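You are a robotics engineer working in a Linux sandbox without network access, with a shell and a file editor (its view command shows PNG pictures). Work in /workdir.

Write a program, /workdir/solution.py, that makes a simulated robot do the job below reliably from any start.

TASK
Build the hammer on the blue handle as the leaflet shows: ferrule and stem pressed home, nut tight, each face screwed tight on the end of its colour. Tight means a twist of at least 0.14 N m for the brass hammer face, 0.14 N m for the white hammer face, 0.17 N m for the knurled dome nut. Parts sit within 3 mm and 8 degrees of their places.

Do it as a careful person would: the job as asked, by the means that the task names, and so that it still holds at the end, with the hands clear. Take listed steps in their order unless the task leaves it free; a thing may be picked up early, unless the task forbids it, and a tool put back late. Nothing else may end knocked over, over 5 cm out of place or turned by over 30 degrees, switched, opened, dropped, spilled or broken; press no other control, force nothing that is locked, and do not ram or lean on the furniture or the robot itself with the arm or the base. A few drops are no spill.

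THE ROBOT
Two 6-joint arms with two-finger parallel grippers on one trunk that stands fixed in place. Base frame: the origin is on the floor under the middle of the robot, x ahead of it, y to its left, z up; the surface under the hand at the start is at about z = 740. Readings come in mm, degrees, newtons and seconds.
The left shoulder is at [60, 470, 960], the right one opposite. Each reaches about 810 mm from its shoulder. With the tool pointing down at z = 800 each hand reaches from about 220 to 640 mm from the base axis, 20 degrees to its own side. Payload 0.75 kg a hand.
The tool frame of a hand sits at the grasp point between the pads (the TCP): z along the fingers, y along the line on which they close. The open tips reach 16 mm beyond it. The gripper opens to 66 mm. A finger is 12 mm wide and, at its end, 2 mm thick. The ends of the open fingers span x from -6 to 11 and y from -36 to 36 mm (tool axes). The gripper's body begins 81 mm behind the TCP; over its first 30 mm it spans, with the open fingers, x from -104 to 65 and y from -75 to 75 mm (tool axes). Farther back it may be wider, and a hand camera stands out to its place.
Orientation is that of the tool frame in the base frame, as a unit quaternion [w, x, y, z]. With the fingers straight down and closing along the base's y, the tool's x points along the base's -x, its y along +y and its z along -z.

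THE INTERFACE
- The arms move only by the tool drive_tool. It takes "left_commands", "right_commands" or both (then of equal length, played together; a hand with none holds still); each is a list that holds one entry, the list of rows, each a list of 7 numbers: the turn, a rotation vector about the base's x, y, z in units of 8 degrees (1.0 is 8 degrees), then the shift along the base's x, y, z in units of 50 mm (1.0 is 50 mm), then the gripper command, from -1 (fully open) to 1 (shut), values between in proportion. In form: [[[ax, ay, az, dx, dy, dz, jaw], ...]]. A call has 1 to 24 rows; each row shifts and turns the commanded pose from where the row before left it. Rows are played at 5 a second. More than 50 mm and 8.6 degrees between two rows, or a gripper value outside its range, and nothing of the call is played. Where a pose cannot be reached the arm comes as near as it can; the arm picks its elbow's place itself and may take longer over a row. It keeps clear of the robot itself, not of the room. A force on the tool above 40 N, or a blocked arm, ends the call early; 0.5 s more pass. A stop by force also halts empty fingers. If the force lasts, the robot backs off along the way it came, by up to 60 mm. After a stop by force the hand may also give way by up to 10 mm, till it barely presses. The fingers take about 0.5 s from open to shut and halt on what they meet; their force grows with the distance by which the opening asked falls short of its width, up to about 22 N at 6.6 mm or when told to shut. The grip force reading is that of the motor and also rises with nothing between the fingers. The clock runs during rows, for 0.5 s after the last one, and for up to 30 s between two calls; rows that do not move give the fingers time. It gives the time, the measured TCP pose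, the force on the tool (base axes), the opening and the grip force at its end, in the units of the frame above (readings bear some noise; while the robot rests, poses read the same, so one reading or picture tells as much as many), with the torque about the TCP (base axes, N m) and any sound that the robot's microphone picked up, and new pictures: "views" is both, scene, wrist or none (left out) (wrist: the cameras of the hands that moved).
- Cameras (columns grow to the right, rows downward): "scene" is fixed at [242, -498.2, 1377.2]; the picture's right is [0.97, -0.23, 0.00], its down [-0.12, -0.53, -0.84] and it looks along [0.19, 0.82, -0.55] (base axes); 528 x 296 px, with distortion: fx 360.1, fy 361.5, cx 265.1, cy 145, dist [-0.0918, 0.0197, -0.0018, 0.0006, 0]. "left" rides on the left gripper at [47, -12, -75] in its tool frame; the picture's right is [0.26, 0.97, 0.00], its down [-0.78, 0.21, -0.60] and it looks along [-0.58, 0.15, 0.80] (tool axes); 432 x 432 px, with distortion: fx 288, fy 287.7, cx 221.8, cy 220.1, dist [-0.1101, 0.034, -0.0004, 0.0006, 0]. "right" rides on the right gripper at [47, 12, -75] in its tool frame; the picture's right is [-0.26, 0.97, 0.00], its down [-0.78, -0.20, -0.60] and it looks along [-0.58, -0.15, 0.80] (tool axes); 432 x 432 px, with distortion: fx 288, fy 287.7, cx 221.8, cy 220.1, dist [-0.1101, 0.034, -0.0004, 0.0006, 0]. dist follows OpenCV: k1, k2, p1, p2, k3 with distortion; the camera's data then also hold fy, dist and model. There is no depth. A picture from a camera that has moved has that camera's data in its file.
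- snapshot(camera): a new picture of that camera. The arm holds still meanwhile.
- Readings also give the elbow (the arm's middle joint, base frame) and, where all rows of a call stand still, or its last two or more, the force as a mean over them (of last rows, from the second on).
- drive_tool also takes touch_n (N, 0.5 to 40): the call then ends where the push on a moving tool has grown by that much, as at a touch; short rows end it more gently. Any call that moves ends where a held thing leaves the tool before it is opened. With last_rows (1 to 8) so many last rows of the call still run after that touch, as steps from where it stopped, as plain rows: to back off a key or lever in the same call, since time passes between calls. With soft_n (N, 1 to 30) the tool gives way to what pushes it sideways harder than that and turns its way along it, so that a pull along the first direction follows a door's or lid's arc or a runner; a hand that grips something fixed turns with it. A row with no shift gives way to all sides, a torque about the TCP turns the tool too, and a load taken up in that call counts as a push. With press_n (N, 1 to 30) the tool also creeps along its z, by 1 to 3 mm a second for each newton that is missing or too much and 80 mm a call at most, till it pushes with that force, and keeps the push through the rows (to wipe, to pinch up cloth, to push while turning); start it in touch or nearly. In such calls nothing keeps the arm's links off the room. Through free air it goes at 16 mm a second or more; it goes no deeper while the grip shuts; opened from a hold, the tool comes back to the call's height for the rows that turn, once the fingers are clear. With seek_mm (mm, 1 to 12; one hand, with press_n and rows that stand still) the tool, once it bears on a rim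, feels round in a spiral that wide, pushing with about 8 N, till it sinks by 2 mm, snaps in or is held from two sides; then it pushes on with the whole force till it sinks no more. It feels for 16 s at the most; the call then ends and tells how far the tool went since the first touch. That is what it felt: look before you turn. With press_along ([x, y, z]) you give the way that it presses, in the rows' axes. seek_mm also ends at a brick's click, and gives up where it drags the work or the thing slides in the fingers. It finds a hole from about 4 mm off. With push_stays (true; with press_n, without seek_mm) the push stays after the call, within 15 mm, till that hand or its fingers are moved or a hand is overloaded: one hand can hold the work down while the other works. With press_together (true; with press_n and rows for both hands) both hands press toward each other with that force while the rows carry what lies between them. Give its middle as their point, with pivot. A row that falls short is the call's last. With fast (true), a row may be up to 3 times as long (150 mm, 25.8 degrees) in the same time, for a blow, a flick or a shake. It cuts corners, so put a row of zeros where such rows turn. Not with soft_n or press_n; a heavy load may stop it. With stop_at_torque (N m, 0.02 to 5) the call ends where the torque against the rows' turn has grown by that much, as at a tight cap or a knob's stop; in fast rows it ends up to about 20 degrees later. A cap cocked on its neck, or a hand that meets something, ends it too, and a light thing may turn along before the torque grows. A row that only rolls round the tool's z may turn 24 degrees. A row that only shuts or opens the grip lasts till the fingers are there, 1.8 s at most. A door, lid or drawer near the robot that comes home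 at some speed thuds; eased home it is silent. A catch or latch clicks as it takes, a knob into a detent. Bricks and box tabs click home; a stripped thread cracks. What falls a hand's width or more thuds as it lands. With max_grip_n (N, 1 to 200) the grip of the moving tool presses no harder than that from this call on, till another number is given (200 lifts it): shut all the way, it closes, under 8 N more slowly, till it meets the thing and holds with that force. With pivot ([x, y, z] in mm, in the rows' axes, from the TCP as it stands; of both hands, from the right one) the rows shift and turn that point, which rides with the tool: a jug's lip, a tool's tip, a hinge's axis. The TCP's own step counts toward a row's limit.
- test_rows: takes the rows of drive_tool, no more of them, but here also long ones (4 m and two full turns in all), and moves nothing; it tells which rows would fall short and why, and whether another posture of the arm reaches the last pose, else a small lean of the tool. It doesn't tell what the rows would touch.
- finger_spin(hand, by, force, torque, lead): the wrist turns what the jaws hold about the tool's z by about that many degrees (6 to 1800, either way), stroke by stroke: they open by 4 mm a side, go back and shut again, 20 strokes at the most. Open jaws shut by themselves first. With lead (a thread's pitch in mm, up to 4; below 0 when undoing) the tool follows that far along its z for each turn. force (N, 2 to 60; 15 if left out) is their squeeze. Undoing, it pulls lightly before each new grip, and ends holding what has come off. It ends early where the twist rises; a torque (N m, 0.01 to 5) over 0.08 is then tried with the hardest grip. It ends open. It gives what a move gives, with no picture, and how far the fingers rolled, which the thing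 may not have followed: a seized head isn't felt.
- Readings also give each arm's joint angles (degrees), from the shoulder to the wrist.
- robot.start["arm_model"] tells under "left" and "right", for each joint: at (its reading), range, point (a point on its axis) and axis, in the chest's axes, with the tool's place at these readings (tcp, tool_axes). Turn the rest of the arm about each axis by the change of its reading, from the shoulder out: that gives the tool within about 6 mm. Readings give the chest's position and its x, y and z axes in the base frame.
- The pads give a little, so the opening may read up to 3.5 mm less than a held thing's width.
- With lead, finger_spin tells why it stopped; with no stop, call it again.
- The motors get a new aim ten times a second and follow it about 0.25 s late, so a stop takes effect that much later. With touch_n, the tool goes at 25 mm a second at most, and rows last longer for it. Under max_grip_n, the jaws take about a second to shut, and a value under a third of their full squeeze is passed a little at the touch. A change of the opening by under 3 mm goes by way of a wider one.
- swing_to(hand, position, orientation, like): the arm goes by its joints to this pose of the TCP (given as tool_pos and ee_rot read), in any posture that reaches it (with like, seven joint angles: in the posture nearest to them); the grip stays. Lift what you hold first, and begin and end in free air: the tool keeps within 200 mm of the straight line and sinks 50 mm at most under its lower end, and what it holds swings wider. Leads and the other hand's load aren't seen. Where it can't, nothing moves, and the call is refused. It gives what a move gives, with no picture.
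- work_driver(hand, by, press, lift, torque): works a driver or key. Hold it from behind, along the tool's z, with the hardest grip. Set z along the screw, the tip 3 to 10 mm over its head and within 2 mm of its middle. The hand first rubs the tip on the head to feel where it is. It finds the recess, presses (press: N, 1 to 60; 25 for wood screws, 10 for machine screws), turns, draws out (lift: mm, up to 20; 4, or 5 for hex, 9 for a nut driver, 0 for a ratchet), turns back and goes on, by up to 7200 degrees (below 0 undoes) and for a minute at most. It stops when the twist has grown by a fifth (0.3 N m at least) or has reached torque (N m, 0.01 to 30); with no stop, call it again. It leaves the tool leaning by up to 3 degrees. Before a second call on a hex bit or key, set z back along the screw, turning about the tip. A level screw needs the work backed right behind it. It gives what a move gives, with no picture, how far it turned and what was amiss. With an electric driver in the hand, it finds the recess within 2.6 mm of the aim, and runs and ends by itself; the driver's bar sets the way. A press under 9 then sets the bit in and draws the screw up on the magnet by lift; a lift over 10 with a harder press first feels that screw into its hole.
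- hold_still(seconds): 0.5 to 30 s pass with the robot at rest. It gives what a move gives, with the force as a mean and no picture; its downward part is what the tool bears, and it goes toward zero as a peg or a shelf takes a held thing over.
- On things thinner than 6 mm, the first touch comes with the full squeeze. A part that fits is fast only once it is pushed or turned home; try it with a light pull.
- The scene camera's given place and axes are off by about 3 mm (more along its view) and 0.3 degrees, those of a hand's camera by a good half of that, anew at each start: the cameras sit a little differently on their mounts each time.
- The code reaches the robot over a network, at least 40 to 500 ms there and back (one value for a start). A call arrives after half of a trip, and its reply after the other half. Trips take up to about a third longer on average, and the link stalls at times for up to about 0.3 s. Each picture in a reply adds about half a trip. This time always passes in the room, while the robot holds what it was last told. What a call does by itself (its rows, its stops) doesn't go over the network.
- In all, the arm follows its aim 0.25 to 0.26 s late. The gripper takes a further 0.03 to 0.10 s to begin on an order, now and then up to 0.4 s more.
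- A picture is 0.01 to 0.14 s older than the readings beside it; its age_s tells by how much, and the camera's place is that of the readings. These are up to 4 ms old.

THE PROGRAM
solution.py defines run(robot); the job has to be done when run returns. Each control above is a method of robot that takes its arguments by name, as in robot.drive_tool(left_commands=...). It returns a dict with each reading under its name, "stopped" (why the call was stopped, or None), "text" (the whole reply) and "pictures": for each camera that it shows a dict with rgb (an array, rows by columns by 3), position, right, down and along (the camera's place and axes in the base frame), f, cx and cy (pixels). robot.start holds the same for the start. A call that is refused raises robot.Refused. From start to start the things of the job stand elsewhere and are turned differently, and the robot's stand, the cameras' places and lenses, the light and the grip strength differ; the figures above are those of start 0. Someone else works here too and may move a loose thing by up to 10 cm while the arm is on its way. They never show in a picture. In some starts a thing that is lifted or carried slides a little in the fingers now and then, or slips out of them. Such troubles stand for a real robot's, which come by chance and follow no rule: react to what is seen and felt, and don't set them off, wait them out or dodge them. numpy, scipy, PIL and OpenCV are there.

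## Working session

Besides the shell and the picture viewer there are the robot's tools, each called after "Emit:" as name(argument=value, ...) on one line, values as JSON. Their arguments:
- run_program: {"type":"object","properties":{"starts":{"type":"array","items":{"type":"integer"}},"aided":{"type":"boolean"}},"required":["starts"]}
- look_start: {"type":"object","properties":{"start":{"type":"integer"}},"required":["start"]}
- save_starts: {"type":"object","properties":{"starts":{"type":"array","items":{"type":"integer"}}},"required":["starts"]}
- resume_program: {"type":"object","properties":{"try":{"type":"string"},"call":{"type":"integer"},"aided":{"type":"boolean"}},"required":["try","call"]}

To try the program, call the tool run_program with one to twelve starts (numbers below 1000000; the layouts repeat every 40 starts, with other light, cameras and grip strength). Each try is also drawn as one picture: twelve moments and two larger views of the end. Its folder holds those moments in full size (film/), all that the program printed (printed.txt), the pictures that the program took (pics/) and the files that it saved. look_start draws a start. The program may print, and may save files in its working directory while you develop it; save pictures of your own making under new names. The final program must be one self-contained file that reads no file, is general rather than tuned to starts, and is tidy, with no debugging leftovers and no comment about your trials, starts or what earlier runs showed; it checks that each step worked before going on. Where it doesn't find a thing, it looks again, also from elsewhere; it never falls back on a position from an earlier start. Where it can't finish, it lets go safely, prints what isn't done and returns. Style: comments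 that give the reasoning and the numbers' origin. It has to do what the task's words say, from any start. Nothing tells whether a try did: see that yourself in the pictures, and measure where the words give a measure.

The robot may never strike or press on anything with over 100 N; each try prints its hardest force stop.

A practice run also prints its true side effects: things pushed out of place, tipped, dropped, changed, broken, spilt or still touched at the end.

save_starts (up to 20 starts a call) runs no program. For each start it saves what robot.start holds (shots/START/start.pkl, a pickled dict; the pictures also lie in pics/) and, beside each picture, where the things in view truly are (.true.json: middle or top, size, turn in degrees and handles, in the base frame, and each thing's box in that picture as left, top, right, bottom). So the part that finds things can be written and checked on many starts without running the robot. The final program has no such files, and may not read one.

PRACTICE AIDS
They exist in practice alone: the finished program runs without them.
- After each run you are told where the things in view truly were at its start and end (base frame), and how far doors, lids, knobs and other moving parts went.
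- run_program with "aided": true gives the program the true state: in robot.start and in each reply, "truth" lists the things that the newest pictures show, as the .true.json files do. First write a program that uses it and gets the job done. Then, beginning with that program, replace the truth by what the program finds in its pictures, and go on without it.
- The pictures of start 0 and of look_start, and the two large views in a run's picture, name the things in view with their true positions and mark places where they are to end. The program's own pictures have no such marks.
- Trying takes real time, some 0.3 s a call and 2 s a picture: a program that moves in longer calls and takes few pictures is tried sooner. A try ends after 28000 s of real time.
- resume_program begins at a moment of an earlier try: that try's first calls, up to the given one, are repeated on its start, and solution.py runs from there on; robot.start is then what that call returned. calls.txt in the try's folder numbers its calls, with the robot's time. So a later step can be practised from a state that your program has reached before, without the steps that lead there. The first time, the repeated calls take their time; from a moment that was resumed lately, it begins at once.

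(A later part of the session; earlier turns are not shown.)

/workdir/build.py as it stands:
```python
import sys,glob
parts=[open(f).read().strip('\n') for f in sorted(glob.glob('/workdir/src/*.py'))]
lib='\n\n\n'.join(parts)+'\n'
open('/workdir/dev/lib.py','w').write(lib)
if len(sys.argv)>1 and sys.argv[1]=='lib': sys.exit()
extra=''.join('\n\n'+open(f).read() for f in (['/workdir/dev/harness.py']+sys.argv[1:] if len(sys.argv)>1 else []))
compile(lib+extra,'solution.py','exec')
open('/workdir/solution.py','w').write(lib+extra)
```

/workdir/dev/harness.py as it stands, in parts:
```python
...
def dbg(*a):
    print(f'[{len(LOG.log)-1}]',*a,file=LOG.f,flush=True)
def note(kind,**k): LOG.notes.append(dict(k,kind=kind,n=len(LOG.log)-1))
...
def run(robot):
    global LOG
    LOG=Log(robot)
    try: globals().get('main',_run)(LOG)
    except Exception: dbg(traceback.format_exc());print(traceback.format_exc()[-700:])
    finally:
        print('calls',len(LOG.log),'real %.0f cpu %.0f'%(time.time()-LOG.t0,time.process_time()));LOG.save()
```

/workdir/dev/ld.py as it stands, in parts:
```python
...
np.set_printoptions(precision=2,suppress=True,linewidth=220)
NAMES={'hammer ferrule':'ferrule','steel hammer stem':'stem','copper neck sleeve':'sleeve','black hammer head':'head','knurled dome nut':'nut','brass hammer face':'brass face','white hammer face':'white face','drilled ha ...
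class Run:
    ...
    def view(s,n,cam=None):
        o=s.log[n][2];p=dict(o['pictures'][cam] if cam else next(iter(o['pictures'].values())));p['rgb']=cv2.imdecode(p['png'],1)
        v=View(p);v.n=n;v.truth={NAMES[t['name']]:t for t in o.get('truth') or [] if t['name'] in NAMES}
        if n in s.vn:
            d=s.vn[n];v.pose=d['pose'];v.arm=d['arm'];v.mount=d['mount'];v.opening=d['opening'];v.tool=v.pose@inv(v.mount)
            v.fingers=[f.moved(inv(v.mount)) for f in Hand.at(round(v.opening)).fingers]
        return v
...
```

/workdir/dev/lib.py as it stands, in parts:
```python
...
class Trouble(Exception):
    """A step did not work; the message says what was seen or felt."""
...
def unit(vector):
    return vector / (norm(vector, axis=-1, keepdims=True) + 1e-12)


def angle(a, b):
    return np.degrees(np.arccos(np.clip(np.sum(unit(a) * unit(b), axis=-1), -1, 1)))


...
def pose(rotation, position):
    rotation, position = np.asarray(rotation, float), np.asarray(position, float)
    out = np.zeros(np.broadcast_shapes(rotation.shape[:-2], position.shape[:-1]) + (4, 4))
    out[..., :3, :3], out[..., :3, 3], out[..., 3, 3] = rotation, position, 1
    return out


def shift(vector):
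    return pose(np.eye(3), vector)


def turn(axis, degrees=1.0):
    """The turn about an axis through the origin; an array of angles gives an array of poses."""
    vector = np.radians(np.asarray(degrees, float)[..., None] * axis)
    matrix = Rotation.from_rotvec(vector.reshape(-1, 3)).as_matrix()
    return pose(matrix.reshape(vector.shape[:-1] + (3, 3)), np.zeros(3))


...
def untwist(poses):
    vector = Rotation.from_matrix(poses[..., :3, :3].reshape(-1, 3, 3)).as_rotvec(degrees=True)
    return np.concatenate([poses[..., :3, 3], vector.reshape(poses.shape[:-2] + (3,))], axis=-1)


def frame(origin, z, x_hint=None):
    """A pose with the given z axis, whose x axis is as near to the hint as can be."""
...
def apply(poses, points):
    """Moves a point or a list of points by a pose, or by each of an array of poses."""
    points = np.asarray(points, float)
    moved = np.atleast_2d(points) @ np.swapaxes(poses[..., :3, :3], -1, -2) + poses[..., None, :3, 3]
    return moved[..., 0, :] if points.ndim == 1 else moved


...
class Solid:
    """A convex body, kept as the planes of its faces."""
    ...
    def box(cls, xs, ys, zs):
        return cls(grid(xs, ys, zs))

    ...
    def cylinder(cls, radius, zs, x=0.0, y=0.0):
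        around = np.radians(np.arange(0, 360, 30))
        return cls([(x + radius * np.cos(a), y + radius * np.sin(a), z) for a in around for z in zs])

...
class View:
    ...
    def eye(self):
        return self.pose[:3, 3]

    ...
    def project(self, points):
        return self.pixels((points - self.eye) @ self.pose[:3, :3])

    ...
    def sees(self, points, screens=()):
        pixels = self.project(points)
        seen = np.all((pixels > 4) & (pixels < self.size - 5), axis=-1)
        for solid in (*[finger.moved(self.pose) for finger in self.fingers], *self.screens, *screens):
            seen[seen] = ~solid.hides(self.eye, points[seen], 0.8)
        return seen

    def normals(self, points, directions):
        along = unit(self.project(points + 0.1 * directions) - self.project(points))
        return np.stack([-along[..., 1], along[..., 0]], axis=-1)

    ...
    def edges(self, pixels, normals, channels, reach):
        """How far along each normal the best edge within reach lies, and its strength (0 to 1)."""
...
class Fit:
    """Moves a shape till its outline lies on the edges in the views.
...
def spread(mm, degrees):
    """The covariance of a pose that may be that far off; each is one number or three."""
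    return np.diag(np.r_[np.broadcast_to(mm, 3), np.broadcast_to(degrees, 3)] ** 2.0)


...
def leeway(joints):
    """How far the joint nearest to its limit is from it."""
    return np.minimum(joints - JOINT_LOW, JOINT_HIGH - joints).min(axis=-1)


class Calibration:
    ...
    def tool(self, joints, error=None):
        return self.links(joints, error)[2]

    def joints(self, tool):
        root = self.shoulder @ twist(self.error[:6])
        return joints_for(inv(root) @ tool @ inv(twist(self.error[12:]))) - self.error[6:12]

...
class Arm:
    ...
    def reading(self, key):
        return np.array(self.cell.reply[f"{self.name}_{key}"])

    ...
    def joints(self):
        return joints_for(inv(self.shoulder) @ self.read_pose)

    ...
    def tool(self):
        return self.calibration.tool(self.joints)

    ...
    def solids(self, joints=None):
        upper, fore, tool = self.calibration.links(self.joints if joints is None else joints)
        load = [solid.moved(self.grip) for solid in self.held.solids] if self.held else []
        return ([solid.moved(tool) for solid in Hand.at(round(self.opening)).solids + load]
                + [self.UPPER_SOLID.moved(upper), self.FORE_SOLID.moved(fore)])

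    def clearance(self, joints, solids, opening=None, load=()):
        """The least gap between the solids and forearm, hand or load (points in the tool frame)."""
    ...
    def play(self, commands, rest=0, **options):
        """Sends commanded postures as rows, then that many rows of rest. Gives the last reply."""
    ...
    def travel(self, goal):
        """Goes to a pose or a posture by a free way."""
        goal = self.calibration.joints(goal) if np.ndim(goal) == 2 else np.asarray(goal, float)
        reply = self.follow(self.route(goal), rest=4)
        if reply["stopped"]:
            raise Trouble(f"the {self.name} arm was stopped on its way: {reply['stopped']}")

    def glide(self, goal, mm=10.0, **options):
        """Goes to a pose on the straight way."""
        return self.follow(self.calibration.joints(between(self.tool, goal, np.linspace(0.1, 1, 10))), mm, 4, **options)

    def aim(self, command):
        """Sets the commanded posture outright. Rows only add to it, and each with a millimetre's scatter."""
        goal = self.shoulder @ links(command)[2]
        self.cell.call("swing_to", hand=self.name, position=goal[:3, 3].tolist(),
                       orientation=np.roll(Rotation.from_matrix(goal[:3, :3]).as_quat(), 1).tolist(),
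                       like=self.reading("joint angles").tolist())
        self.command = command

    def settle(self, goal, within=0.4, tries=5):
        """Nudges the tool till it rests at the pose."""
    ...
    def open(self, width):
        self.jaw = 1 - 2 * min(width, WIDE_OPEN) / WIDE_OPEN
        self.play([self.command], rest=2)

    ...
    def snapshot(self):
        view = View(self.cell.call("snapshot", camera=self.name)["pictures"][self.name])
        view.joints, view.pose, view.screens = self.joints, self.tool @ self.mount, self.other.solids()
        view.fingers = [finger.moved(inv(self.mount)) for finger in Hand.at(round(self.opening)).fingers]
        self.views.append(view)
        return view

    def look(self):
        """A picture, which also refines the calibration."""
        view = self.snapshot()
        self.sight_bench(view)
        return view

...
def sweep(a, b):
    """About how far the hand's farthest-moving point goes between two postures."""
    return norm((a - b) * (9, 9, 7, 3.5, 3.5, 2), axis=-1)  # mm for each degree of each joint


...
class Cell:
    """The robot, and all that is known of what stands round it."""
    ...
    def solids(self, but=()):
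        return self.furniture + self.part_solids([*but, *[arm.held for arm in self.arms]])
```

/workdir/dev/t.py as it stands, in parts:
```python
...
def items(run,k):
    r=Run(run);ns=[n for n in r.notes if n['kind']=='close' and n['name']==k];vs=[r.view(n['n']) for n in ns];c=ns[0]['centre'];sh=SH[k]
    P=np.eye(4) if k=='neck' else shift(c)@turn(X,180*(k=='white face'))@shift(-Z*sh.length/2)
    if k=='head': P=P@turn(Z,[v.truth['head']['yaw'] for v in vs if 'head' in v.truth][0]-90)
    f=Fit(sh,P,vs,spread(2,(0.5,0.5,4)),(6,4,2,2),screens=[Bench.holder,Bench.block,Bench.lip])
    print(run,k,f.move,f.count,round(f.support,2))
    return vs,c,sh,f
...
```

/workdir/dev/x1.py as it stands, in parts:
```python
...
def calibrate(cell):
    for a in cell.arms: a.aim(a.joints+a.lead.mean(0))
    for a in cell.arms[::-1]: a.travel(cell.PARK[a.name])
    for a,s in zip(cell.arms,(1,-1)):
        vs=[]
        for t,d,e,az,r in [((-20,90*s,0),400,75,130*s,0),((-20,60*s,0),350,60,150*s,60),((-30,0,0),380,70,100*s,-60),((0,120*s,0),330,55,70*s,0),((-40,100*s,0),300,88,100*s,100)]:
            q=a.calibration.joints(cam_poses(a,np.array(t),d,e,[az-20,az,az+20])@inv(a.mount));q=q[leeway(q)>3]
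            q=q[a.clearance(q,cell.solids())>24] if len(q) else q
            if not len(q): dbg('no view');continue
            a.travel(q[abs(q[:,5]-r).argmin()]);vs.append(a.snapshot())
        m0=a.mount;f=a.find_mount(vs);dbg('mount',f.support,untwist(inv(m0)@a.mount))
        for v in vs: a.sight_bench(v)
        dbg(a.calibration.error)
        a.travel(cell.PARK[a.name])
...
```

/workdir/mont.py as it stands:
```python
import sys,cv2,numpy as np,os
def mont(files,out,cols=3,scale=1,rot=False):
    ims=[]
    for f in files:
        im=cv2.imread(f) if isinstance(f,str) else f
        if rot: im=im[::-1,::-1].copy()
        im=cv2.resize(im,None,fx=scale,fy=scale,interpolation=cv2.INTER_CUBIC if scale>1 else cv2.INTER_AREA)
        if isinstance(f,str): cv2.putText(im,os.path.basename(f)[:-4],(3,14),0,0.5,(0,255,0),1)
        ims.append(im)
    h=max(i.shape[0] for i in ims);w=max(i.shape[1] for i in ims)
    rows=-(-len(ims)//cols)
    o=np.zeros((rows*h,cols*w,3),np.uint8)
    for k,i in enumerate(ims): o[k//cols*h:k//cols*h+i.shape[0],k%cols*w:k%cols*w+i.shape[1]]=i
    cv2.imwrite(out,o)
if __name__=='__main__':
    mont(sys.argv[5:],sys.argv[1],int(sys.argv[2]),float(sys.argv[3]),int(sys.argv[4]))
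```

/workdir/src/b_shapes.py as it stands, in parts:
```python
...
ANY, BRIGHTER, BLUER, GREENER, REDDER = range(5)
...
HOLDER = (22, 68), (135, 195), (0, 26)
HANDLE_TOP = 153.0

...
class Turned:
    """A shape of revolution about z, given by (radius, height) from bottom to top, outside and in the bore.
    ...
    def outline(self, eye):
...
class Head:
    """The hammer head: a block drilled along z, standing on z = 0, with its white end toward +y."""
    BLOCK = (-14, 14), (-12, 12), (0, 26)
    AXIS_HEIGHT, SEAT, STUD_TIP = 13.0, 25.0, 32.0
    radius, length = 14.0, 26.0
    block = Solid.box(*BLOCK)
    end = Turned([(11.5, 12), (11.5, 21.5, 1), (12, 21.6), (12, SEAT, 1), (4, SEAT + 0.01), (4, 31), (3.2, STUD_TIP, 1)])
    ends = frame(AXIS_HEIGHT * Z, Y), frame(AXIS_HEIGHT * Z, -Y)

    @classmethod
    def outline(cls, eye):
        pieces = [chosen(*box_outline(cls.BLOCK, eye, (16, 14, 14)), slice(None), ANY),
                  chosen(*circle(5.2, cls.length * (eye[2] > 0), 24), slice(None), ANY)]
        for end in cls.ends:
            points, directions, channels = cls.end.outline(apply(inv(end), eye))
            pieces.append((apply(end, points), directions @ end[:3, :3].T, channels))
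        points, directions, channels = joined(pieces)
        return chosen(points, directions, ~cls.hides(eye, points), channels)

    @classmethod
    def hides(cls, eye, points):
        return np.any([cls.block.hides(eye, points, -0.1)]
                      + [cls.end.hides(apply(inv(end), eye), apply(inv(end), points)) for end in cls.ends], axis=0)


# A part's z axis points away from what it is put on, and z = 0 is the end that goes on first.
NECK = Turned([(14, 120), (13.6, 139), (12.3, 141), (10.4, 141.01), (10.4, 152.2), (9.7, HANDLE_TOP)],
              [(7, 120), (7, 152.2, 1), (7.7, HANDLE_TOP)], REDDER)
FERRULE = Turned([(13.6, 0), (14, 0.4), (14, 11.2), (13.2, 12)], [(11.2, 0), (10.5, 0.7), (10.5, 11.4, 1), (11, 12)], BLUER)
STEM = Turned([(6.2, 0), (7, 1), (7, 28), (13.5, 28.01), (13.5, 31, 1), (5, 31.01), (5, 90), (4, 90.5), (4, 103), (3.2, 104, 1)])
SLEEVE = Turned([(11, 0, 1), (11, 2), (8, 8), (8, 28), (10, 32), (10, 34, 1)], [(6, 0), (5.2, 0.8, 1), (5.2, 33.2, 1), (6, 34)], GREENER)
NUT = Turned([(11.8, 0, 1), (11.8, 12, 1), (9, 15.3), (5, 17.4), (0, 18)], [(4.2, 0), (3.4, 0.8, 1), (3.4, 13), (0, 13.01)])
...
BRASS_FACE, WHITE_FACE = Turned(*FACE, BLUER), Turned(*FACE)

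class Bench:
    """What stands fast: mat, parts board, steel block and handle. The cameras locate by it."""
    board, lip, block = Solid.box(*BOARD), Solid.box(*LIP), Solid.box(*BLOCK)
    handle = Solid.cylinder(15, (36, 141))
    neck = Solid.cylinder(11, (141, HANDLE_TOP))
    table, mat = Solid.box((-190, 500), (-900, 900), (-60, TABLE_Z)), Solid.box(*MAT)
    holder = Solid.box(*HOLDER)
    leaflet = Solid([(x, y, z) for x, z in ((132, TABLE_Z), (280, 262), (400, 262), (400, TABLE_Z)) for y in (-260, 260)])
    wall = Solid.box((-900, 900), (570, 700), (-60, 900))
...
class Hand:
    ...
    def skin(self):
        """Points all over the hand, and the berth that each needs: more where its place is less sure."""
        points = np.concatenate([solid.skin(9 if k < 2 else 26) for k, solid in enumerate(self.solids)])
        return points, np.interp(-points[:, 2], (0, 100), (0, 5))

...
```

View /workdir/v/a.png

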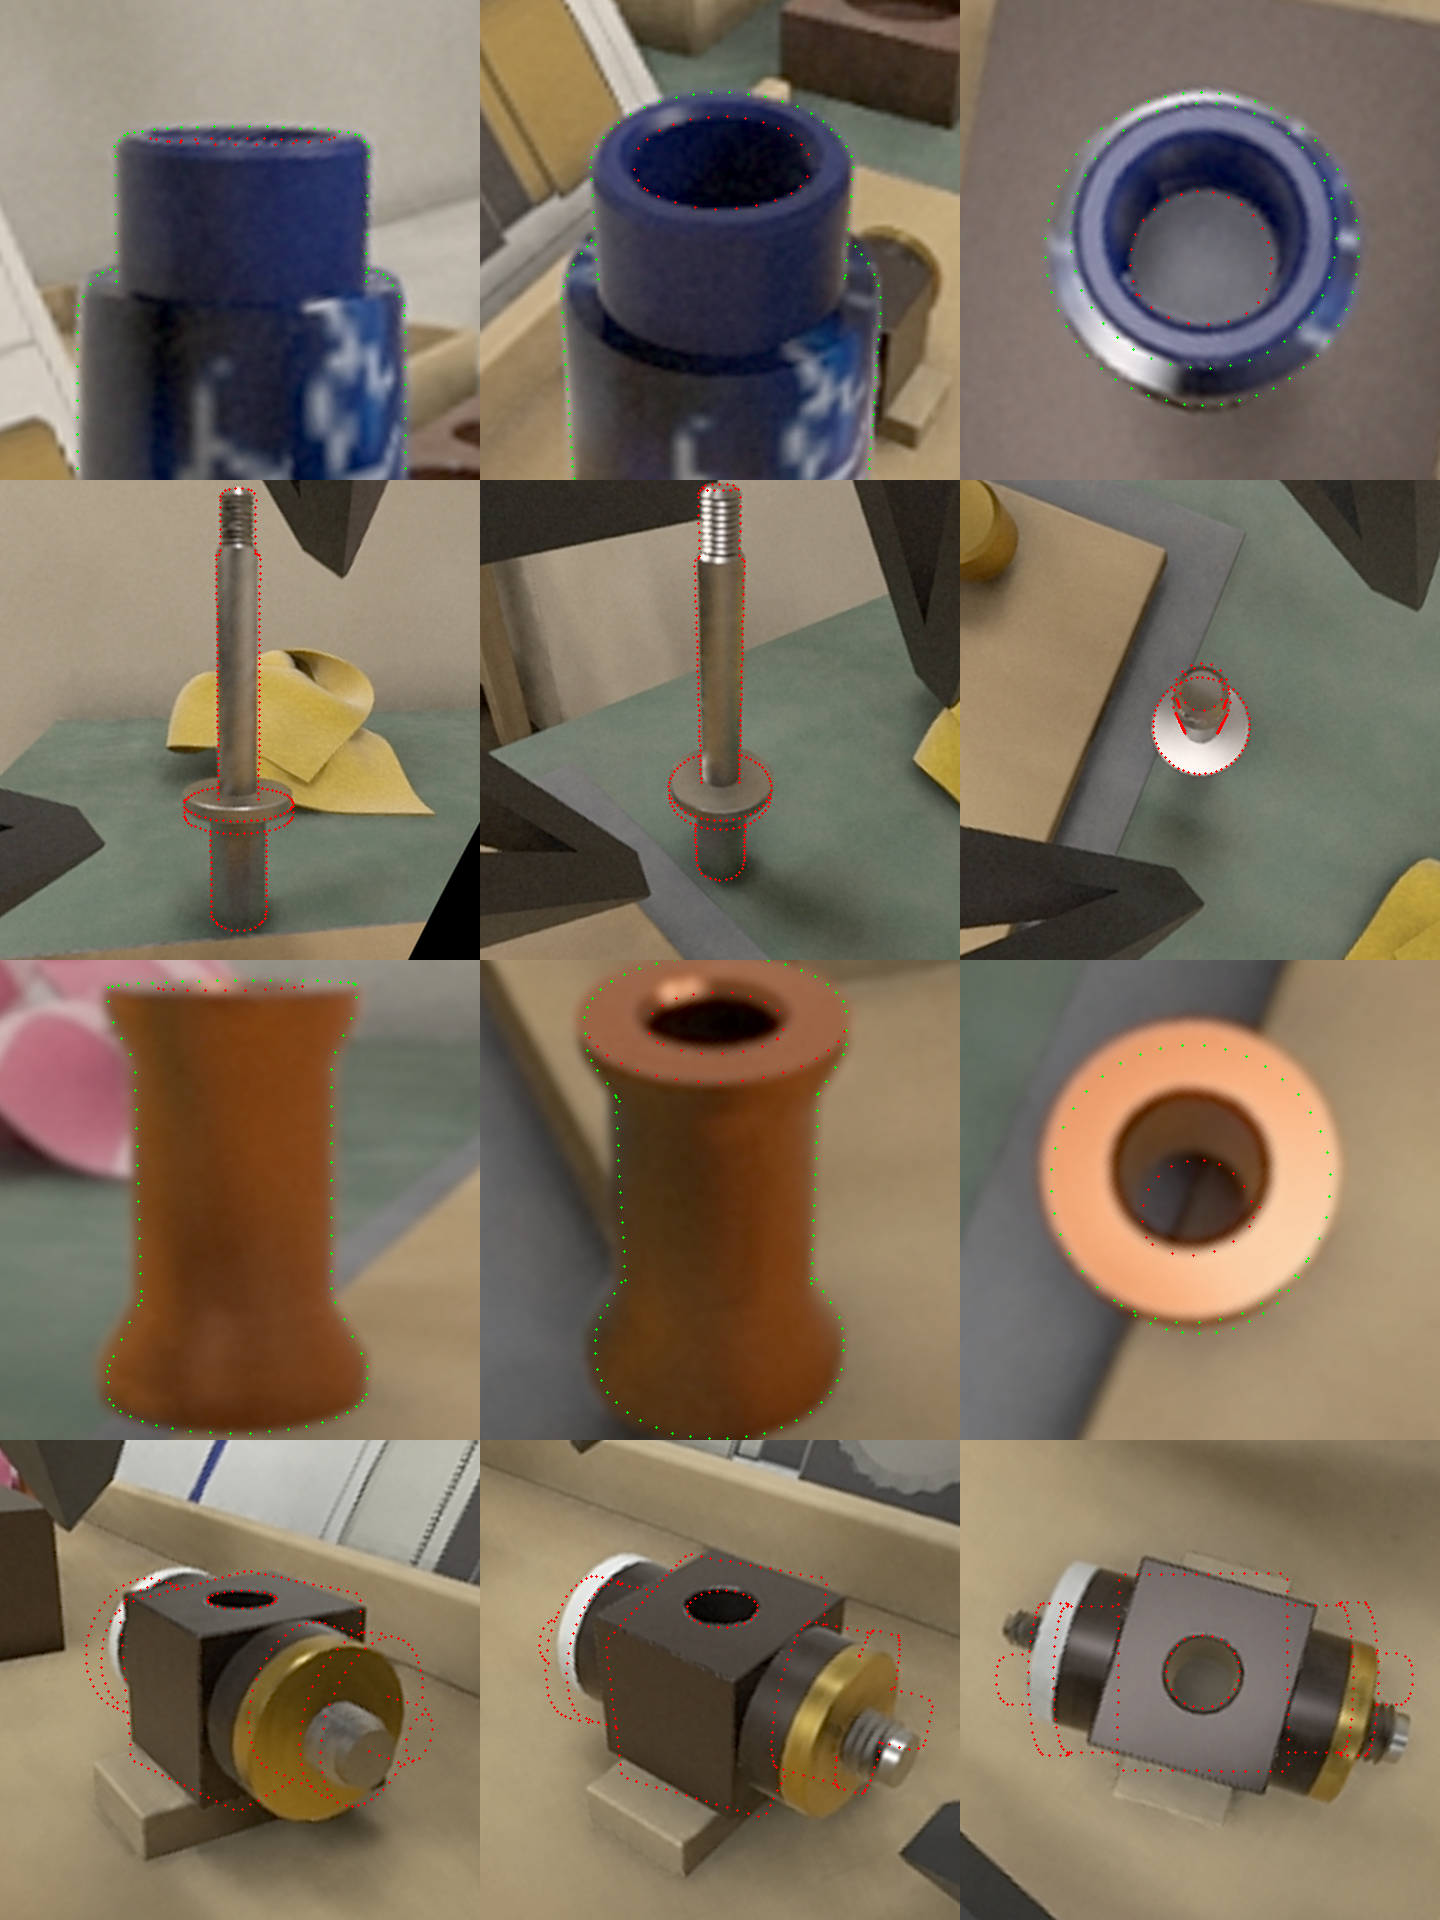

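```bash
cd /workdir && sed -i 's/(7, 28), (13.5, 28.01), (13.5, 31, 1), (5, 31.01)/(7, 30), (13.5, 30.01), (13.5, 33, 1), (5, 33.01)/; s/BLOCK = (-14, 14), (-12, 12), (0, 26)/BLOCK = (-14, 14), (-13, 13), (0, 26)/; s/(11.5, 12), (11.5, 21.5, 1)/(11.5, 13), (11.5, 21.5, 1)/' src/b_shapes.py && python3 build.py lib && cat > dev/t2.py <<'EOF'
from ld import *
SH={'neck':NECK,'ferrule':FERRULE,'stem':STEM,'sleeve':SLEEVE,'nut':NUT,'head':Head,'white face':WHITE_FACE,'brass face':BRASS_FACE}
acc={}
for run in('012_start0','012_start19','012_start27'):
  r=Run(run)
  for k,sh in SH.items():
    if (run[-2:],k) in(('19','sleeve'),('27','white face'),('27','brass face'),('t0','brass face')):continue
    ns=[n for n in r.notes if n['kind']=='close' and n['name']==k];vs=[r.view(n['n']) for n in ns];c=ns[0]['centre']
    P=np.eye(4) if k=='neck' else shift(c)@turn(X,180*(k=='white face'))@shift(-Z*sh.length/2)
    scr=[Bench.holder,Bench.block,Bench.lip]
    f=Fit(sh,P,vs,spread(2,(0.1,0.1,6)),(10,6,4,2,2),screens=scr);o=[]
    for v in vs:
        g=Fit(sh,f.pose,[v],spread((2,2,0.4),0.01),(6,4,2,2),pivot=frame(c,c-v.eye),screens=scr);o.append('%.1f/%.2f'%(norm(g.move[:2]),g.support))
        p,d,ch=sh.outline(apply(inv(g.pose),v.eye));W=apply(g.pose,p);s=v.sees(W,scr);p,d,ch,W=p[s],d[s],ch[s],W[s]
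        if not len(p):continue
        off,st=v.edges(v.project(W),v.normals(W,d@g.pose[:3,:3].T),ch,3);mm=off*norm(W-v.eye,axis=1)/288
        out=unit(np.cross(p-apply(inv(g.pose),v.eye),d))
        if k=='head': p=np.c_[p[:,0],p[:,2]-13,abs(p[:,1])];out=np.c_[out[:,0],out[:,2],out[:,1]*np.sign(W[:,1]-c[1])]
        rr=np.hypot(p[:,0],p[:,1]);nr=(out[:,0]*p[:,0]+out[:,1]*p[:,1])/rr
        acc.setdefault(k,[]).append(np.c_[rr,p[:,2],nr,out[:,2],mm,st,abs(d[:,1 if k=='head' else 2])>1e-6])
    print(run,k,f.move,o)
for k,a in acc.items():
    a=np.concatenate(a);a=a[a[:,5]>.5];print(k);sh=SH[k] if k!='head' else Head.end
    for i,(r,z) in enumerate(sh.corners):
        b=a[(abs(a[:,0]-r)<.01)&(abs(a[:,1]-z)<.005)&(a[:,6]==0)]
        if len(b)>15:
            w=np.ones(len(b))
            for _ in range(5): A=b[:,2:4]*w[:,None];x=np.linalg.solve(A.T@b[:,2:4]+1*np.eye(2),A.T@b[:,4]);e=b[:,4]-b[:,2:4]@x;w=1/(1+(e/.2)**2)
            print('  corner',r,z,len(b),x,'sd %.2f'%np.median(abs(e)))
    b=a[a[:,6]==1];print('  sides',' '.join('%.1f,%.0f:%.2f'%(np.mean(b[b[:,1]//3==z,0]),z*3+1.5,np.median(b[b[:,1]//3==z,4])) for z in np.unique(b[:,1]//3)))
EOF
python3 dev/t2.py
```

```text
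012_start0 neck [ 0.13 -0.1   0.72 -0.11 -0.15 -0.02] ['0.0/0.62', '0.1/0.63', '0.1/0.64', '0.5/0.66', '0.2/0.75']
012_start0 ferrule [-0.52  0.62 -0.56  0.08  0.15  0.06] ['0.3/0.72', '0.2/0.80', '0.3/0.75', '0.1/0.64', '0.6/0.67']
012_start0 stem [-0.34  0.48  0.69  0.17  0.03  0.01] ['0.2/0.83', '0.0/0.80', '0.3/0.80', '0.1/0.80', '0.2/0.84']
012_start0 sleeve [-0.32  0.35  0.87  0.   -0.13  0.02] ['0.3/0.76', '0.5/0.71', '0.3/0.63', '0.6/0.46', '0.5/0.52']
012_start0 nut [ 0.02  0.55  0.33  0.05 -0.16 -0.07] ['0.2/0.80', '0.1/0.85', '0.1/0.83', '0.3/0.77', '0.4/0.80']
012_start0 head [-0.   -0.22  0.37 -0.15 -0.07 -1.97] ['0.1/0.64', '0.4/0.63', '0.2/0.61', '0.4/0.69']
012_start0 white face [-0.08 -0.04 -0.88  0.08 -0.09  0.04] ['0.0/0.82', '0.2/0.86', '0.1/0.81', '0.5/0.86', '0.5/0.97']
012_start19 neck [-0.12 -0.08  0.63 -0.14 -0.04 -0.15] ['0.4/0.63', '0.2/0.68', '0.2/0.62', '0.3/0.55', '0.2/0.67']
012_start19 ferrule [-0.63  1.15 -0.35  0.03  0.06  0.13] ['0.2/0.66', '0.2/0.68', '0.1/0.68', '0.8/0.42']
012_start19 stem [ 0.13  0.93  0.65  0.04 -0.01  0.17] ['0.3/0.86', '0.0/0.85', '0.2/0.77', '0.4/0.73', '0.2/0.84']
012_start19 nut [-0.13 -0.94  0.64 -0.08 -0.04 -0.07] ['0.1/0.82', '0.2/0.82', '0.1/0.80', '0.1/0.77']
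012_start19 head [ 0.08 -0.48  0.19  0.27  0.04  0.1 ] ['0.6/0.58', '0.3/0.57', '0.2/0.54', '0.1/0.59', '0.7/0.62']
012_start19 white face [ 0.05  0.85 -0.85 -0.04  0.    0.  ] ['0.2/0.68', '0.2/0.74', '0.9/0.78', '0.2/0.97']
012_start19 brass face [ 0.21  0.3   1.49 -0.1  -0.07 -0.2 ] ['0.2/0.62', '0.1/0.68', '0.1/0.85', '0.0/0.94']
012_start27 neck [-0.35  0.05  0.6  -0.11 -0.05 -0.  ] ['0.2/0.52', '0.1/0.62', '0.3/0.64', '0.6/0.53', '0.1/0.68']
012_start27 ferrule [-0.47  0.99 -0.43  0.24 -0.03 -0.16] ['0.2/0.53', '0.2/0.71', '0.3/0.61', '0.1/0.67', '0.2/0.54']
012_start27 stem [-0.15  0.94  0.27  0.   -0.13  0.02] ['0.2/0.78', '0.4/0.78', '0.1/0.73', '0.8/0.68', '0.3/0.82']
012_start27 sleeve [-0.53  0.33  0.67 -0.17 -0.07 -0.23] ['0.4/0.48', '0.2/0.55', '0.0/0.54', '0.3/0.44', '1.0/0.30']
012_start27 nut [-0.11 -0.71 -0.15 -0.11 -0.15 -0.18] ['0.1/0.83', '0.2/0.89', '0.2/0.79', '0.4/0.83', '0.1/0.78']
012_start27 head [-0.02 -0.23  0.29 -0.05 -0.01  1.34] ['1.0/0.69', '0.1/0.60', '0.1/0.59', '0.1/0.57', '0.2/0.59']
neck
  corner 14.0 120.0 122 [ 0.05 -0.58] sd 0.41
  corner 13.6 139.0 228 [-0.24  0.67] sd 0.20
  corner 12.3 141.0 39 [0.48 0.21] sd 0.08
  corner 10.4 152.2 213 [ 0.06 -0.09] sd 0.08
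  corner 9.7 153.0 148 [ 0.05 -0.01] sd 0.06
  corner 7.7 153.0 105 [0.31 0.07] sd 0.07
  corner 7.0 152.2 216 [ 0.32 -0.1 ] sd 0.09
  corner 7.0 120.0 58 [ 0.2  -0.04] sd 0.06
  sides 14.0,122:-0.01 13.9,124:0.01 13.8,128:-0.01 13.8,130:-0.05 13.7,134:-0.12 13.7,136:-0.09 13.2,140:0.43 10.4,142:0.00 10.4,146:0.02 10.4,148:-0.02 10.3,152:0.03
ferrule
  corner 13.6 0.0 116 [0.   0.28] sd 0.10
  corner 14.0 0.4 152 [-0.08  0.05] sd 0.09
  corner 14.0 11.2 311 [-0.04 -0.13] sd 0.11
  corner 13.2 12.0 156 [-0.16  0.07] sd 0.09
  corner 11.0 12.0 111 [ 0.69 -0.24] sd 0.10
  corner 10.5 11.4 341 [ 0.49 -0.41] sd 0.09
  corner 10.5 0.7 122 [0.39 0.19] sd 0.09
  corner 11.2 0.0 18 [0.23 0.27] sd 0.12
  sides 14.0,2:-0.16 14.0,4:-0.21 14.0,8:-0.08 13.8,10:-0.02
stem
  corner 7.0 1.0 63 [ 0.17 -0.33] sd 0.18
  corner 13.5 30.01 278 [-0.01 -0.19] sd 0.09
  corner 13.5 33.0 673 [0.01 0.12] sd 0.13
  corner 5.0 90.0 45 [-0.05 -0.14] sd 0.10
  corner 4.0 103.0 41 [-0.02 -0.23] sd 0.07
  corner 3.2 104.0 133 [-0.2   0.03] sd 0.08
  sides 6.9,2:0.01 7.0,4:-0.13 7.0,8:-0.08 7.0,10:-0.09 7.0,14:-0.05 7.0,16:-0.00 7.0,20:0.06 7.0,22:0.02 7.0,26:-0.00 13.5,32:0.02 5.0,34:-0.19 5.0,38:-0.12 5.0,40:-0.10 5.0,44:-0.14 5.0,46:-0.14 5.0,50:-0.11 5.0,52:-0.16 5.0,56:-0.13 5.0,58:-0.12 5.0,62:-0.15 5.0,64:-0.15 5.0,68:-0.12 5.0,70:-0.14 5.0,74:-0.16 5.0,76:-0.16 5.0,80:-0.17 5.0,82:-0.13 5.0,86:-0.14 5.0,88:-0.14 4.1,92:-0.06 4.0,94:-0.18 4.0,98:-0.08 4.0,100:-0.18 3.8,104:-0.20
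sleeve
  corner 11.0 0.0 63 [-0.03  0.01] sd 0.08
  corner 11.0 2.0 43 [-0.06  0.19] sd 0.47
  corner 10.0 32.0 38 [0.06 0.06] sd 0.27
  corner 10.0 34.0 299 [0.37 0.09] sd 0.13
  corner 6.0 34.0 54 [-0.07  0.04] sd 0.05
  corner 5.2 33.2 95 [ 0.13 -0.14] sd 0.15
  corner 5.2 0.8 23 [0.27 0.03] sd 0.22
  sides 10.9,2:0.24 9.4,4:0.16 8.1,8:0.16 8.0,10:0.13 8.0,14:0.09 8.0,16:0.08 8.0,20:0.20 8.0,22:0.13 8.0,26:0.30 8.2,28:0.16 9.3,32:0.10 10.0,34:0.29
nut
  corner 11.8 0.0 226 [-0.03 -0.06] sd 0.05
  corner 11.8 12.0 427 [ 0.   -0.07] sd 0.13
  corner 9.0 15.3 48 [0.2  0.06] sd 0.12
  corner 5.0 17.4 36 [-0.12  0.18] sd 0.08
  sides 11.8,2:0.16 11.8,4:0.14 11.8,8:0.13 11.8,10:0.13 10.4,14:0.11 6.3,16:0.21
head
  corner 11.5 13.0 124 [0.39 0.04] sd 0.32
  corner 11.5 21.5 328 [ 0.83 -0.81] sd 0.13
  corner 12.0 21.6 216 [ 0.21 -0.66] sd 0.36
  corner 12.0 25.0 707 [ 0.29 -0.34] sd 0.19
  corner 4.0 31.0 26 [0.11 0.01] sd 0.30
  corner 3.2 32.0 141 [ 0.24 -0.03] sd 0.60
  sides 16.2,2:0.04 14.7,4:0.15 19.1,8:0.03 19.1,10:0.06 17.4,14:0.06 11.5,16:0.85 11.5,20:0.90 12.0,22:0.53 10.1,26:0.37 4.0,28:0.05 3.8,32:-0.17
white face
  corner 13.4 0.0 111 [0.17 0.04] sd 0.04
  corner 14.0 0.6 366 [-0.06 -0.05] sd 0.09
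  corner 14.0 15.0 72 [0.08 0.36] sd 0.13
  corner 12.4 17.0 60 [ 0.74 -0.37] sd 0.17
  corner 3.3 0.9 66 [0.01 0.08] sd 0.05
  corner 4.2 0.0 29 [-0.07  0.1 ] sd 0.04
  sides 13.9,2:-0.01 14.0,4:0.00 14.0,8:0.03 14.0,10:-0.01 14.0,14:0.03 13.2,16:0.67
brass face
  corner 13.4 0.0 24 [ 0.46 -0.73] sd 0.18
  corner 14.0 0.6 62 [ 0.07 -0.55] sd 0.14
  corner 14.0 15.0 88 [-0.    0.02] sd 0.07
  corner 12.4 17.0 166 [0.04 0.08] sd 0.04
  sides 13.9,2:-0.25 14.0,4:-0.29 14.0,8:-0.40 14.0,10:-0.26 14.0,14:-0.11 13.2,16:0.06
```

```bash
cd /workdir && python3 - <<'EOF'
p='/workdir/src/b_shapes.py'; s=open(p).read()
a=s.index("NECK = Turned"); b=s.index("class Bench:")
s=s[:a]+'''NECK = Turned([(14, 120.5), (13.5, 140.2), (12.7, 141.5), (10.4, 141.51), (10.4, 152.7), (9.7, HANDLE_TOP)],
              [(7.2, 120.5), (7.3, 152.7, 1), (8, HANDLE_TOP)], REDDER)
FERRULE = Turned([(13.6, 0), (13.9, 0.3), (13.95, 10.8), (13.1, 11.6)],
                 [(11.5, 0), (10.9, 0.7), (10.95, 10.7, 1), (11.7, 11.6)], BLUER)
STEM = Turned([(6.3, 0), (7, 0.7), (7, 29.9), (13.5, 29.91), (13.5, 33.1, 1), (4.87, 33.11), (4.87, 90), (3.9, 90.5),
               (3.9, 103), (3, 104, 1)])
SLEEVE = Turned([(11, 0, 1), (11.1, 2), (8.1, 8), (8.15, 28), (10.1, 32), (10.3, 34, 1)],
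                [(6, 0), (5.35, 0.8, 1), (5.35, 33.2, 1), (6, 34)], GREENER)
NUT = Turned([(11.85, 0, 1), (11.85, 12, 1), (9.2, 15.3), (5, 17.5), (0, 18)],
             [(4.2, 0), (3.4, 0.8, 1), (3.4, 13), (0, 13.01)])
FACE_BORE = [(4.15, 0), (3.3, 0.9, 1), (3.3, 9), (0, 9.01)]
BRASS_FACE = Turned([(13.55, 0), (13.9, 0.55, 1), (14, 15.3), (12.45, 17.3, 1)], FACE_BORE, BLUER)
WHITE_FACE = Turned([(13.55, 0), (13.95, 0.55, 1), (14, 15.3), (13.1, 16.7), (11.5, 17.3)], FACE_BORE)


'''+s[b:]
s=s.replace("HANDLE_TOP = 153.0","HANDLE_TOP = 153.5").replace("13.0, 25.0, 32.0","13.0, 24.7, 32.0")
s=s.replace("[(11.5, 13), (11.5, 21.5, 1), (12, 21.6), (12, SEAT, 1), (4, SEAT + 0.01), (4, 31), (3.2, STUD_TIP, 1)]","[(12.35, 13), (12.35, 20.8, 1), (12.35, SEAT, 1), (4, SEAT + 0.01), (4, 31), (3.3, STUD_TIP, 1)]")
open(p,'w').write(s)
EOF
cat > src/f_parts.py <<'EOF'
# --------------------------------------------------------------------------------------- parts

class Part:
    """A part of the hammer: its shape, the ways to hold it, and where it is (None while unknown)."""

    def __init__(self, name, shape, holds, solids=None):
        """Each hold is the height on the part and the distance beyond the TCP at which the pads meet it."""
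        self.name, self.shape, self.holds = name, shape, holds
        self.solids = solids or [Solid.cylinder(shape.radius, (0, shape.length))]
        self.skin = np.concatenate([solid.skin(8) for solid in self.solids])
        self.pose = None


def make_parts():
    stem = [Solid.cylinder(7, (0, 30)), Solid.cylinder(13.5, (30, 33)), Solid.cylinder(5, (33, 104))]
    head = [Solid.box((-14, 14), (-25, 25), (0, 26)), Solid.box((-4, 4), (-32, 32), (9, 17))]
    return [Part("ferrule", FERRULE, [(7.5, 11)]),
            Part("stem", STEM, [(84, 6)], stem),
            Part("sleeve", SLEEVE, [(22, 8)]),
            Part("head", Head, [(13, 7)], head),
            Part("nut", NUT, [(7.5, 11)]),
            Part("brass face", BRASS_FACE, [(8.7, 10.5)]),
            Part("white face", WHITE_FACE, [(8.7, 10.5)])]
EOF
python3 - <<'EOF'
s=open('/workdir/dev/x1.py').read()
open('/workdir/dev/xc.py','w').write(s[:s.index('class P')].replace("((0,120*s,0),330,55,70*s,0),","")+'''
def truth(name):
    t=LOG.truth[name];H=np.array(LOG.truth['handle']['centre'])*[1,1,0]+[0,0,754]
    return t['centre']-H
def tr(name):
    t=LOG.truth[name];return f"TRUTH {name} {truth(name)} tilt {t['tilt']} yaw {t['yaw']} @{t['n']} "+str({k:v for k,v in t.items() if k not in('name','centre','size','yaw','tilt','foot_top_z','box','n')})
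def setup(robot):
    cell=Cell(robot);calibrate(cell);cell.parts=make_parts()
    for p in cell.parts: fromtruth(p)
    return cell
def fromtruth(p):
    t=LOG.truth[p.name];p.pose=shift(truth(p.name))@turn(X,180*((p.name=='white face')!=(t['tilt']>150)))@shift(-Z*p.shape.length/2)
def st(a,t=''):
    s=f"{t} {a.name} w {a.opening} F {a.reading('ft_force')} T {a.reading('torque')} lead {a.command-a.joints}"
    if a.held is not None: P=a.tool@a.grip;s+=f" part {P[:3,3]} ax {np.degrees(P[:3,2])}"
    else: s+=f" tool {a.tool[:3,3]}"
    dbg(s)
def grip_of(part,phi,cx=3,k=0):
    h,d=part.holds[k];return shift([cx,0,d])@turn(Y,180+phi)@shift(-h*Z)
def choose(arm,tools,opening,but=(),backs=(0,20,45),back=None,near=1):
    path=np.array([tools@shift(-b*Z) if back is None else shift(b*back)@tools for b in backs]);q=arm.calibration.joints(path)
    ok=np.flatnonzero(leeway(q).min(0)>1)
    if not len(ok): raise Trouble('no reach')
    c=arm.clearance(q[:,ok],[s for s in arm.cell.solids(but) if s not in(Bench.table,Bench.mat,Bench.board,Bench.neck,Bench.handle)],opening).min(0)
    i=(np.minimum(c,10)+0.05*np.minimum(leeway(q).min(0)[ok],30)-near*0.003*sweep(q[0,ok],arm.joints)).argmax();dbg('choose gap',c[i],q[0,ok[i]])
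    return tools[ok[i]]
def inhand(a):
    v=a.look();T=a.tool;h,d=a.held.holds[0]
    f=Fit(a.held.shape,T@a.grip,[v],spread((2,0.4,2),(3,6,2 if a.held.name=='head' else 0.1)),(8,5,3,2,2),pivot=T@shift(apply(a.grip,h*Z)))
    a.grip=inv(T)@f.pose;dbg('inhand',f.move,f.count,round(f.support,2),'sd',np.sqrt(np.diag(f.covariance)),'centre',apply(f.pose,Z*a.held.shape.length/2),'tilt %.1f'%angle(f.pose[:3,2],Z),tr(a.held.name));note('fit',name=a.held.name,pose=f.pose,views=[v.n]);return v
def pick(a,p,phi=0,cx=3,psis=np.arange(0,360,15)):
    fromtruth(p);g=grip_of(p,phi,cx);w=2*p.shape.radius+18 if p.name!='stem' else 36
    for k in range(3):
        T=choose(a,p.pose@turn(Z,psis)@inv(g),w,[p]);rel=inv(p.pose)@T
        a.jaw=1-w/33;a.travel(T@shift(-45*Z));v=a.look();old=p.pose;fromtruth(p)
        if norm(old-p.pose)<2:break
    f=Fit(p.shape,p.pose,[v],spread((2,2,0.5),(0.1,0.1,5 if p.name=='head' else .01)),(8,4,2,2));p.pose=f.pose;dbg('seen',p.name,f.move,f.support)
    T=p.pose@rel;a.glide(T@shift(-12*Z));a.settle(T@shift(-6*Z),1,3);a.settle(T,0.8,4);dbg('miss',untwist(inv(T)@a.tool))
    a.open(0);a.held,a.grip=p,inv(a.tool)@p.pose;a.grip[1,3]-=apply(a.grip,p.holds[0][0]*Z)[1];st(a,'shut')
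    a.glide(shift(50*Z)@a.tool);inhand(a);st(a,'lifted')
def hover(a,seat,gap,psis=np.arange(0,360,15)):
    p=a.held;T=choose(a,seat@turn(Z,psis)@inv(a.grip),a.opening+10,a.cell.parts,(0,gap,gap+20),seat[:3,2]);S=T@a.grip
    a.travel(S@shift((gap+20)*Z)@inv(a.grip));inhand(a)
    a.settle(S@shift((gap+5)*Z)@inv(a.grip),1,2);inhand(a);a.settle(S@shift(gap*Z)@inv(a.grip),0.5,7);st(a,'hover');return S
def press(a,n,along,rest=6,**k):
    d=inv(a.calibration.shoulder)[:3,:3]@along
    a.play([a.command],rest=rest,press_n=n,press_along=list(d),**k);st(a,f'press {n}')
def sync(a): a.aim(a.joints+a.lead.mean(0));st(a,'sync')
def release(a,up=45):
    p=a.held;p.pose=a.tool@a.grip;a.open(a.opening+16);a.held=None;st(a,'open');a.glide(a.tool@shift(-up*Z));v=a.look();dbg(tr(p.name));note('fit',name=p.name,pose=p.pose,views=[v.n])
''')
EOF
cat > dev/x3.py <<'EOF'
def main(robot):
    cell=setup(robot);L,R=cell.arms;fe,stem,sl,head,nut,br,wh=cell.parts
    pick(L,fe);hover(L,shift(141.5*Z),15)
    for n in(3,8,15,25): press(L,n,-Z,12);L.snapshot();dbg(tr('ferrule'))
    sync(L);inhand(L);release(L)
    pick(L,stem);hover(L,shift(123.6*Z),33)
    for n in(3,8,15,25): press(L,n,-Z,16);L.snapshot();dbg(tr('stem'))
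    sync(L);inhand(L);release(L)
    pick(L,sl);hover(L,shift(156.7*Z),truth('stem')[2]+52-156.7+3)
    for n in(3,): press(L,n,-Z,6);L.snapshot();dbg(tr('sleeve'))
    sync(L);inhand(L);release(L)
EOF
python3 build.py dev/xc.py dev/x3.py
```

```text
(no output)
```

Emit:
run_program(starts=[6,21], aided=true)

```text
start 6: the program ran to its end; ended at 124 s after 66 calls; force stops 7, the hardest at 64 N; side effects: hammer stem on the floor; hammer block was pushed out of place; picture: runs/013_start6/film.png
truly, at the start (base frame, mm): copper neck sleeve middle [393.0, 356.0, 771.0], turned -52.0 degrees; black hammer head middle [477.0, 20.0, 775.0], turned 99.0 degrees; hammer ferrule middle [326.0, 203.0, 760.0], turned -170.0 degrees; steel hammer stem middle [303.0, 302.0, 806.0], turned 76.0 degrees; knurled dome nut middle [438.0, -121.0, 749.0], turned 4.0 degrees; brass hammer face middle [328.0, 74.0, 763.0], turned 16.0 degrees; white hammer face middle [410.0, 13.0, 763.0], turned 33.0 degrees; drilled hammer handle middle [435.0, 155.0, 833.0], turned -90.0 degrees; orange tin lid middle [350.0, -148.0, 747.0], turned -90.0 degrees; orange tin lid middle [440.0, -159.0, 747.0], turned -99.0 degrees; steel holding block middle [435.0, 155.0, 772.0], turned -90.0 degrees; small wax tin middle [350.0, -235.0, 758.0], turned -90.0 degrees; small wax tin middle [440.0, -235.0, 758.0], turned -90.0 degrees; hammer parts board middle [425.0, 155.0, 761.0], turned -90.0 degrees; polish bottle middle [350.0, -315.0, 783.0], turned -90.0 degrees; polish bottle middle [440.0, -315.0, 783.0], turned -90.0 degrees
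truly, at the end (base frame, mm): black hammer head middle [477.0, 20.0, 775.0], turned 34.0 degrees; steel hammer stem middle [226.0, 370.0, 11.0], turned 62.0 degrees; knurled dome nut middle [438.0, -121.0, 749.0], turned 4.0 degrees; brass hammer face middle [328.0, 74.0, 763.0], turned 16.0 degrees; white hammer face middle [410.0, 13.0, 763.0], turned 33.0 degrees; hammer parts board middle [425.0, 155.0, 761.0], turned -90.0 degrees; steel holding block middle [283.0, 242.0, 768.0], turned -61.0 degrees; hammer leaflet middle [675.0, 162.0, 875.0], turned -91.0 degrees; drilled hammer handle middle [264.0, 242.0, 827.0], turned -58.0 degrees; orange tin lid middle [440.0, -159.0, 747.0], turned -99.0 degrees; orange tin lid middle [350.0, -148.0, 747.0], turned -90.0 degrees; polish bottle middle [440.0, -315.0, 783.0], turned -90.0 degrees; polish bottle middle [350.0, -315.0, 783.0], turned -90.0 degrees; small wax tin middle [440.0, -235.0, 758.0], turned -90.0 degrees; brown polish stand middle [540.0, -256.0, 755.0], turned -90.0 degrees; small wax tin middle [350.0, -235.0, 758.0], turned -90.0 degrees
Traceback (most recent call last):
  File "solution.py", line 988, in run
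    try: globals().get('main',_run)(LOG)
         ~~~~~~~~~~~~~~~~~~~~~~~~~~^^^^^
  File "solution.py", line 1077, in main
    pick(L,stem);hover(L,shift(123.6*Z),33)
    ~~~~^^^^^^^^
  File "solution.py", line 1053, in pick
    T=choose(a,p.pose@turn(Z,psis)@inv(g),w,[p]);rel=inv(p.pose)@T
  File "solution.py", line 1042, in choose
    if not len(ok): raise Trouble('no reach')
                    ^^^^^^^^^^^^^^^^^^^^^^^^^
<run_path>.Trouble: no reach

calls 67 real 101 cpu 3

start 21: the program ran to its end; ended at 224 s after 131 calls; force stops 0; side effects: none; picture: runs/013_start21/film.png
truly, at the start (base frame, mm): copper neck sleeve middle [299.0, 323.0, 771.0], turned 120.0 degrees; black hammer head middle [427.0, -30.0, 775.0], turned 107.0 degrees; hammer ferrule middle [363.0, 14.0, 760.0], turned 17.0 degrees; steel hammer stem middle [379.0, 248.0, 806.0], turned -43.0 degrees; knurled dome nut middle [469.0, 90.0, 763.0], turned -26.0 degrees; brass hammer face middle [289.0, 122.0, 763.0], turned -101.0 degrees; white hammer face middle [396.0, 196.0, 763.0], turned 157.0 degrees; drilled hammer handle middle [385.0, 105.0, 833.0], turned -90.0 degrees; steel holding block middle [385.0, 105.0, 772.0], turned -90.0 degrees; hammer parts board middle [375.0, 105.0, 761.0], turned -90.0 degrees; orange tin lid middle [300.0, -198.0, 747.0], turned -90.0 degrees; orange tin lid middle [390.0, -198.0, 747.0], turned -90.0 degrees; small wax tin middle [300.0, -285.0, 758.0], turned -90.0 degrees; hammer leaflet middle [636.0, 88.0, 875.0], turned -93.0 degrees; small wax tin middle [390.0, -285.0, 758.0], turned -90.0 degrees; yellow duster middle [342.0, 537.0, 761.0], its own corners [[388.0, 429.0, 741.0], [382.0, 508.0, 741.0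], [291.0, 626.0, 743.0], [341.0, 446.0, 750.0]], 19% lying open
truly, at the end (base frame, mm): copper neck sleeve middle [372.0, 13.0, 765.0], turned 128.0 degrees; black hammer head middle [427.0, -31.0, 775.0], turned 105.0 degrees; hammer ferrule middle [385.0, 105.0, 901.0], turned 32.0 degrees; steel hammer stem middle [379.0, 114.0, 952.0], turned -105.0 degrees; knurled dome nut middle [469.0, 90.0, 763.0], turned -26.0 degrees; brass hammer face middle [289.0, 122.0, 763.0], turned -101.0 degrees; white hammer face middle [396.0, 196.0, 763.0], turned 157.0 degrees; drilled hammer handle middle [385.0, 105.0, 833.0], turned -90.0 degrees; steel holding block middle [385.0, 105.0, 772.0], turned -90.0 degrees; hammer parts board middle [375.0, 105.0, 761.0], turned -90.0 degrees; polish bottle middle [390.0, -365.0, 783.0], turned -90.0 degrees; hammer leaflet middle [636.0, 88.0, 875.0], turned -93.0 degrees; brown polish stand middle [490.0, -306.0, 755.0], turned -90.0 degrees; polish bottle middle [300.0, -365.0, 783.0], turned -90.0 degrees; small wax tin middle [390.0, -285.0, 758.0], turned -90.0 degrees; small wax tin middle [300.0, -285.0, 758.0], turned -90.0 degrees
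calls 132 real 205 cpu 4
```

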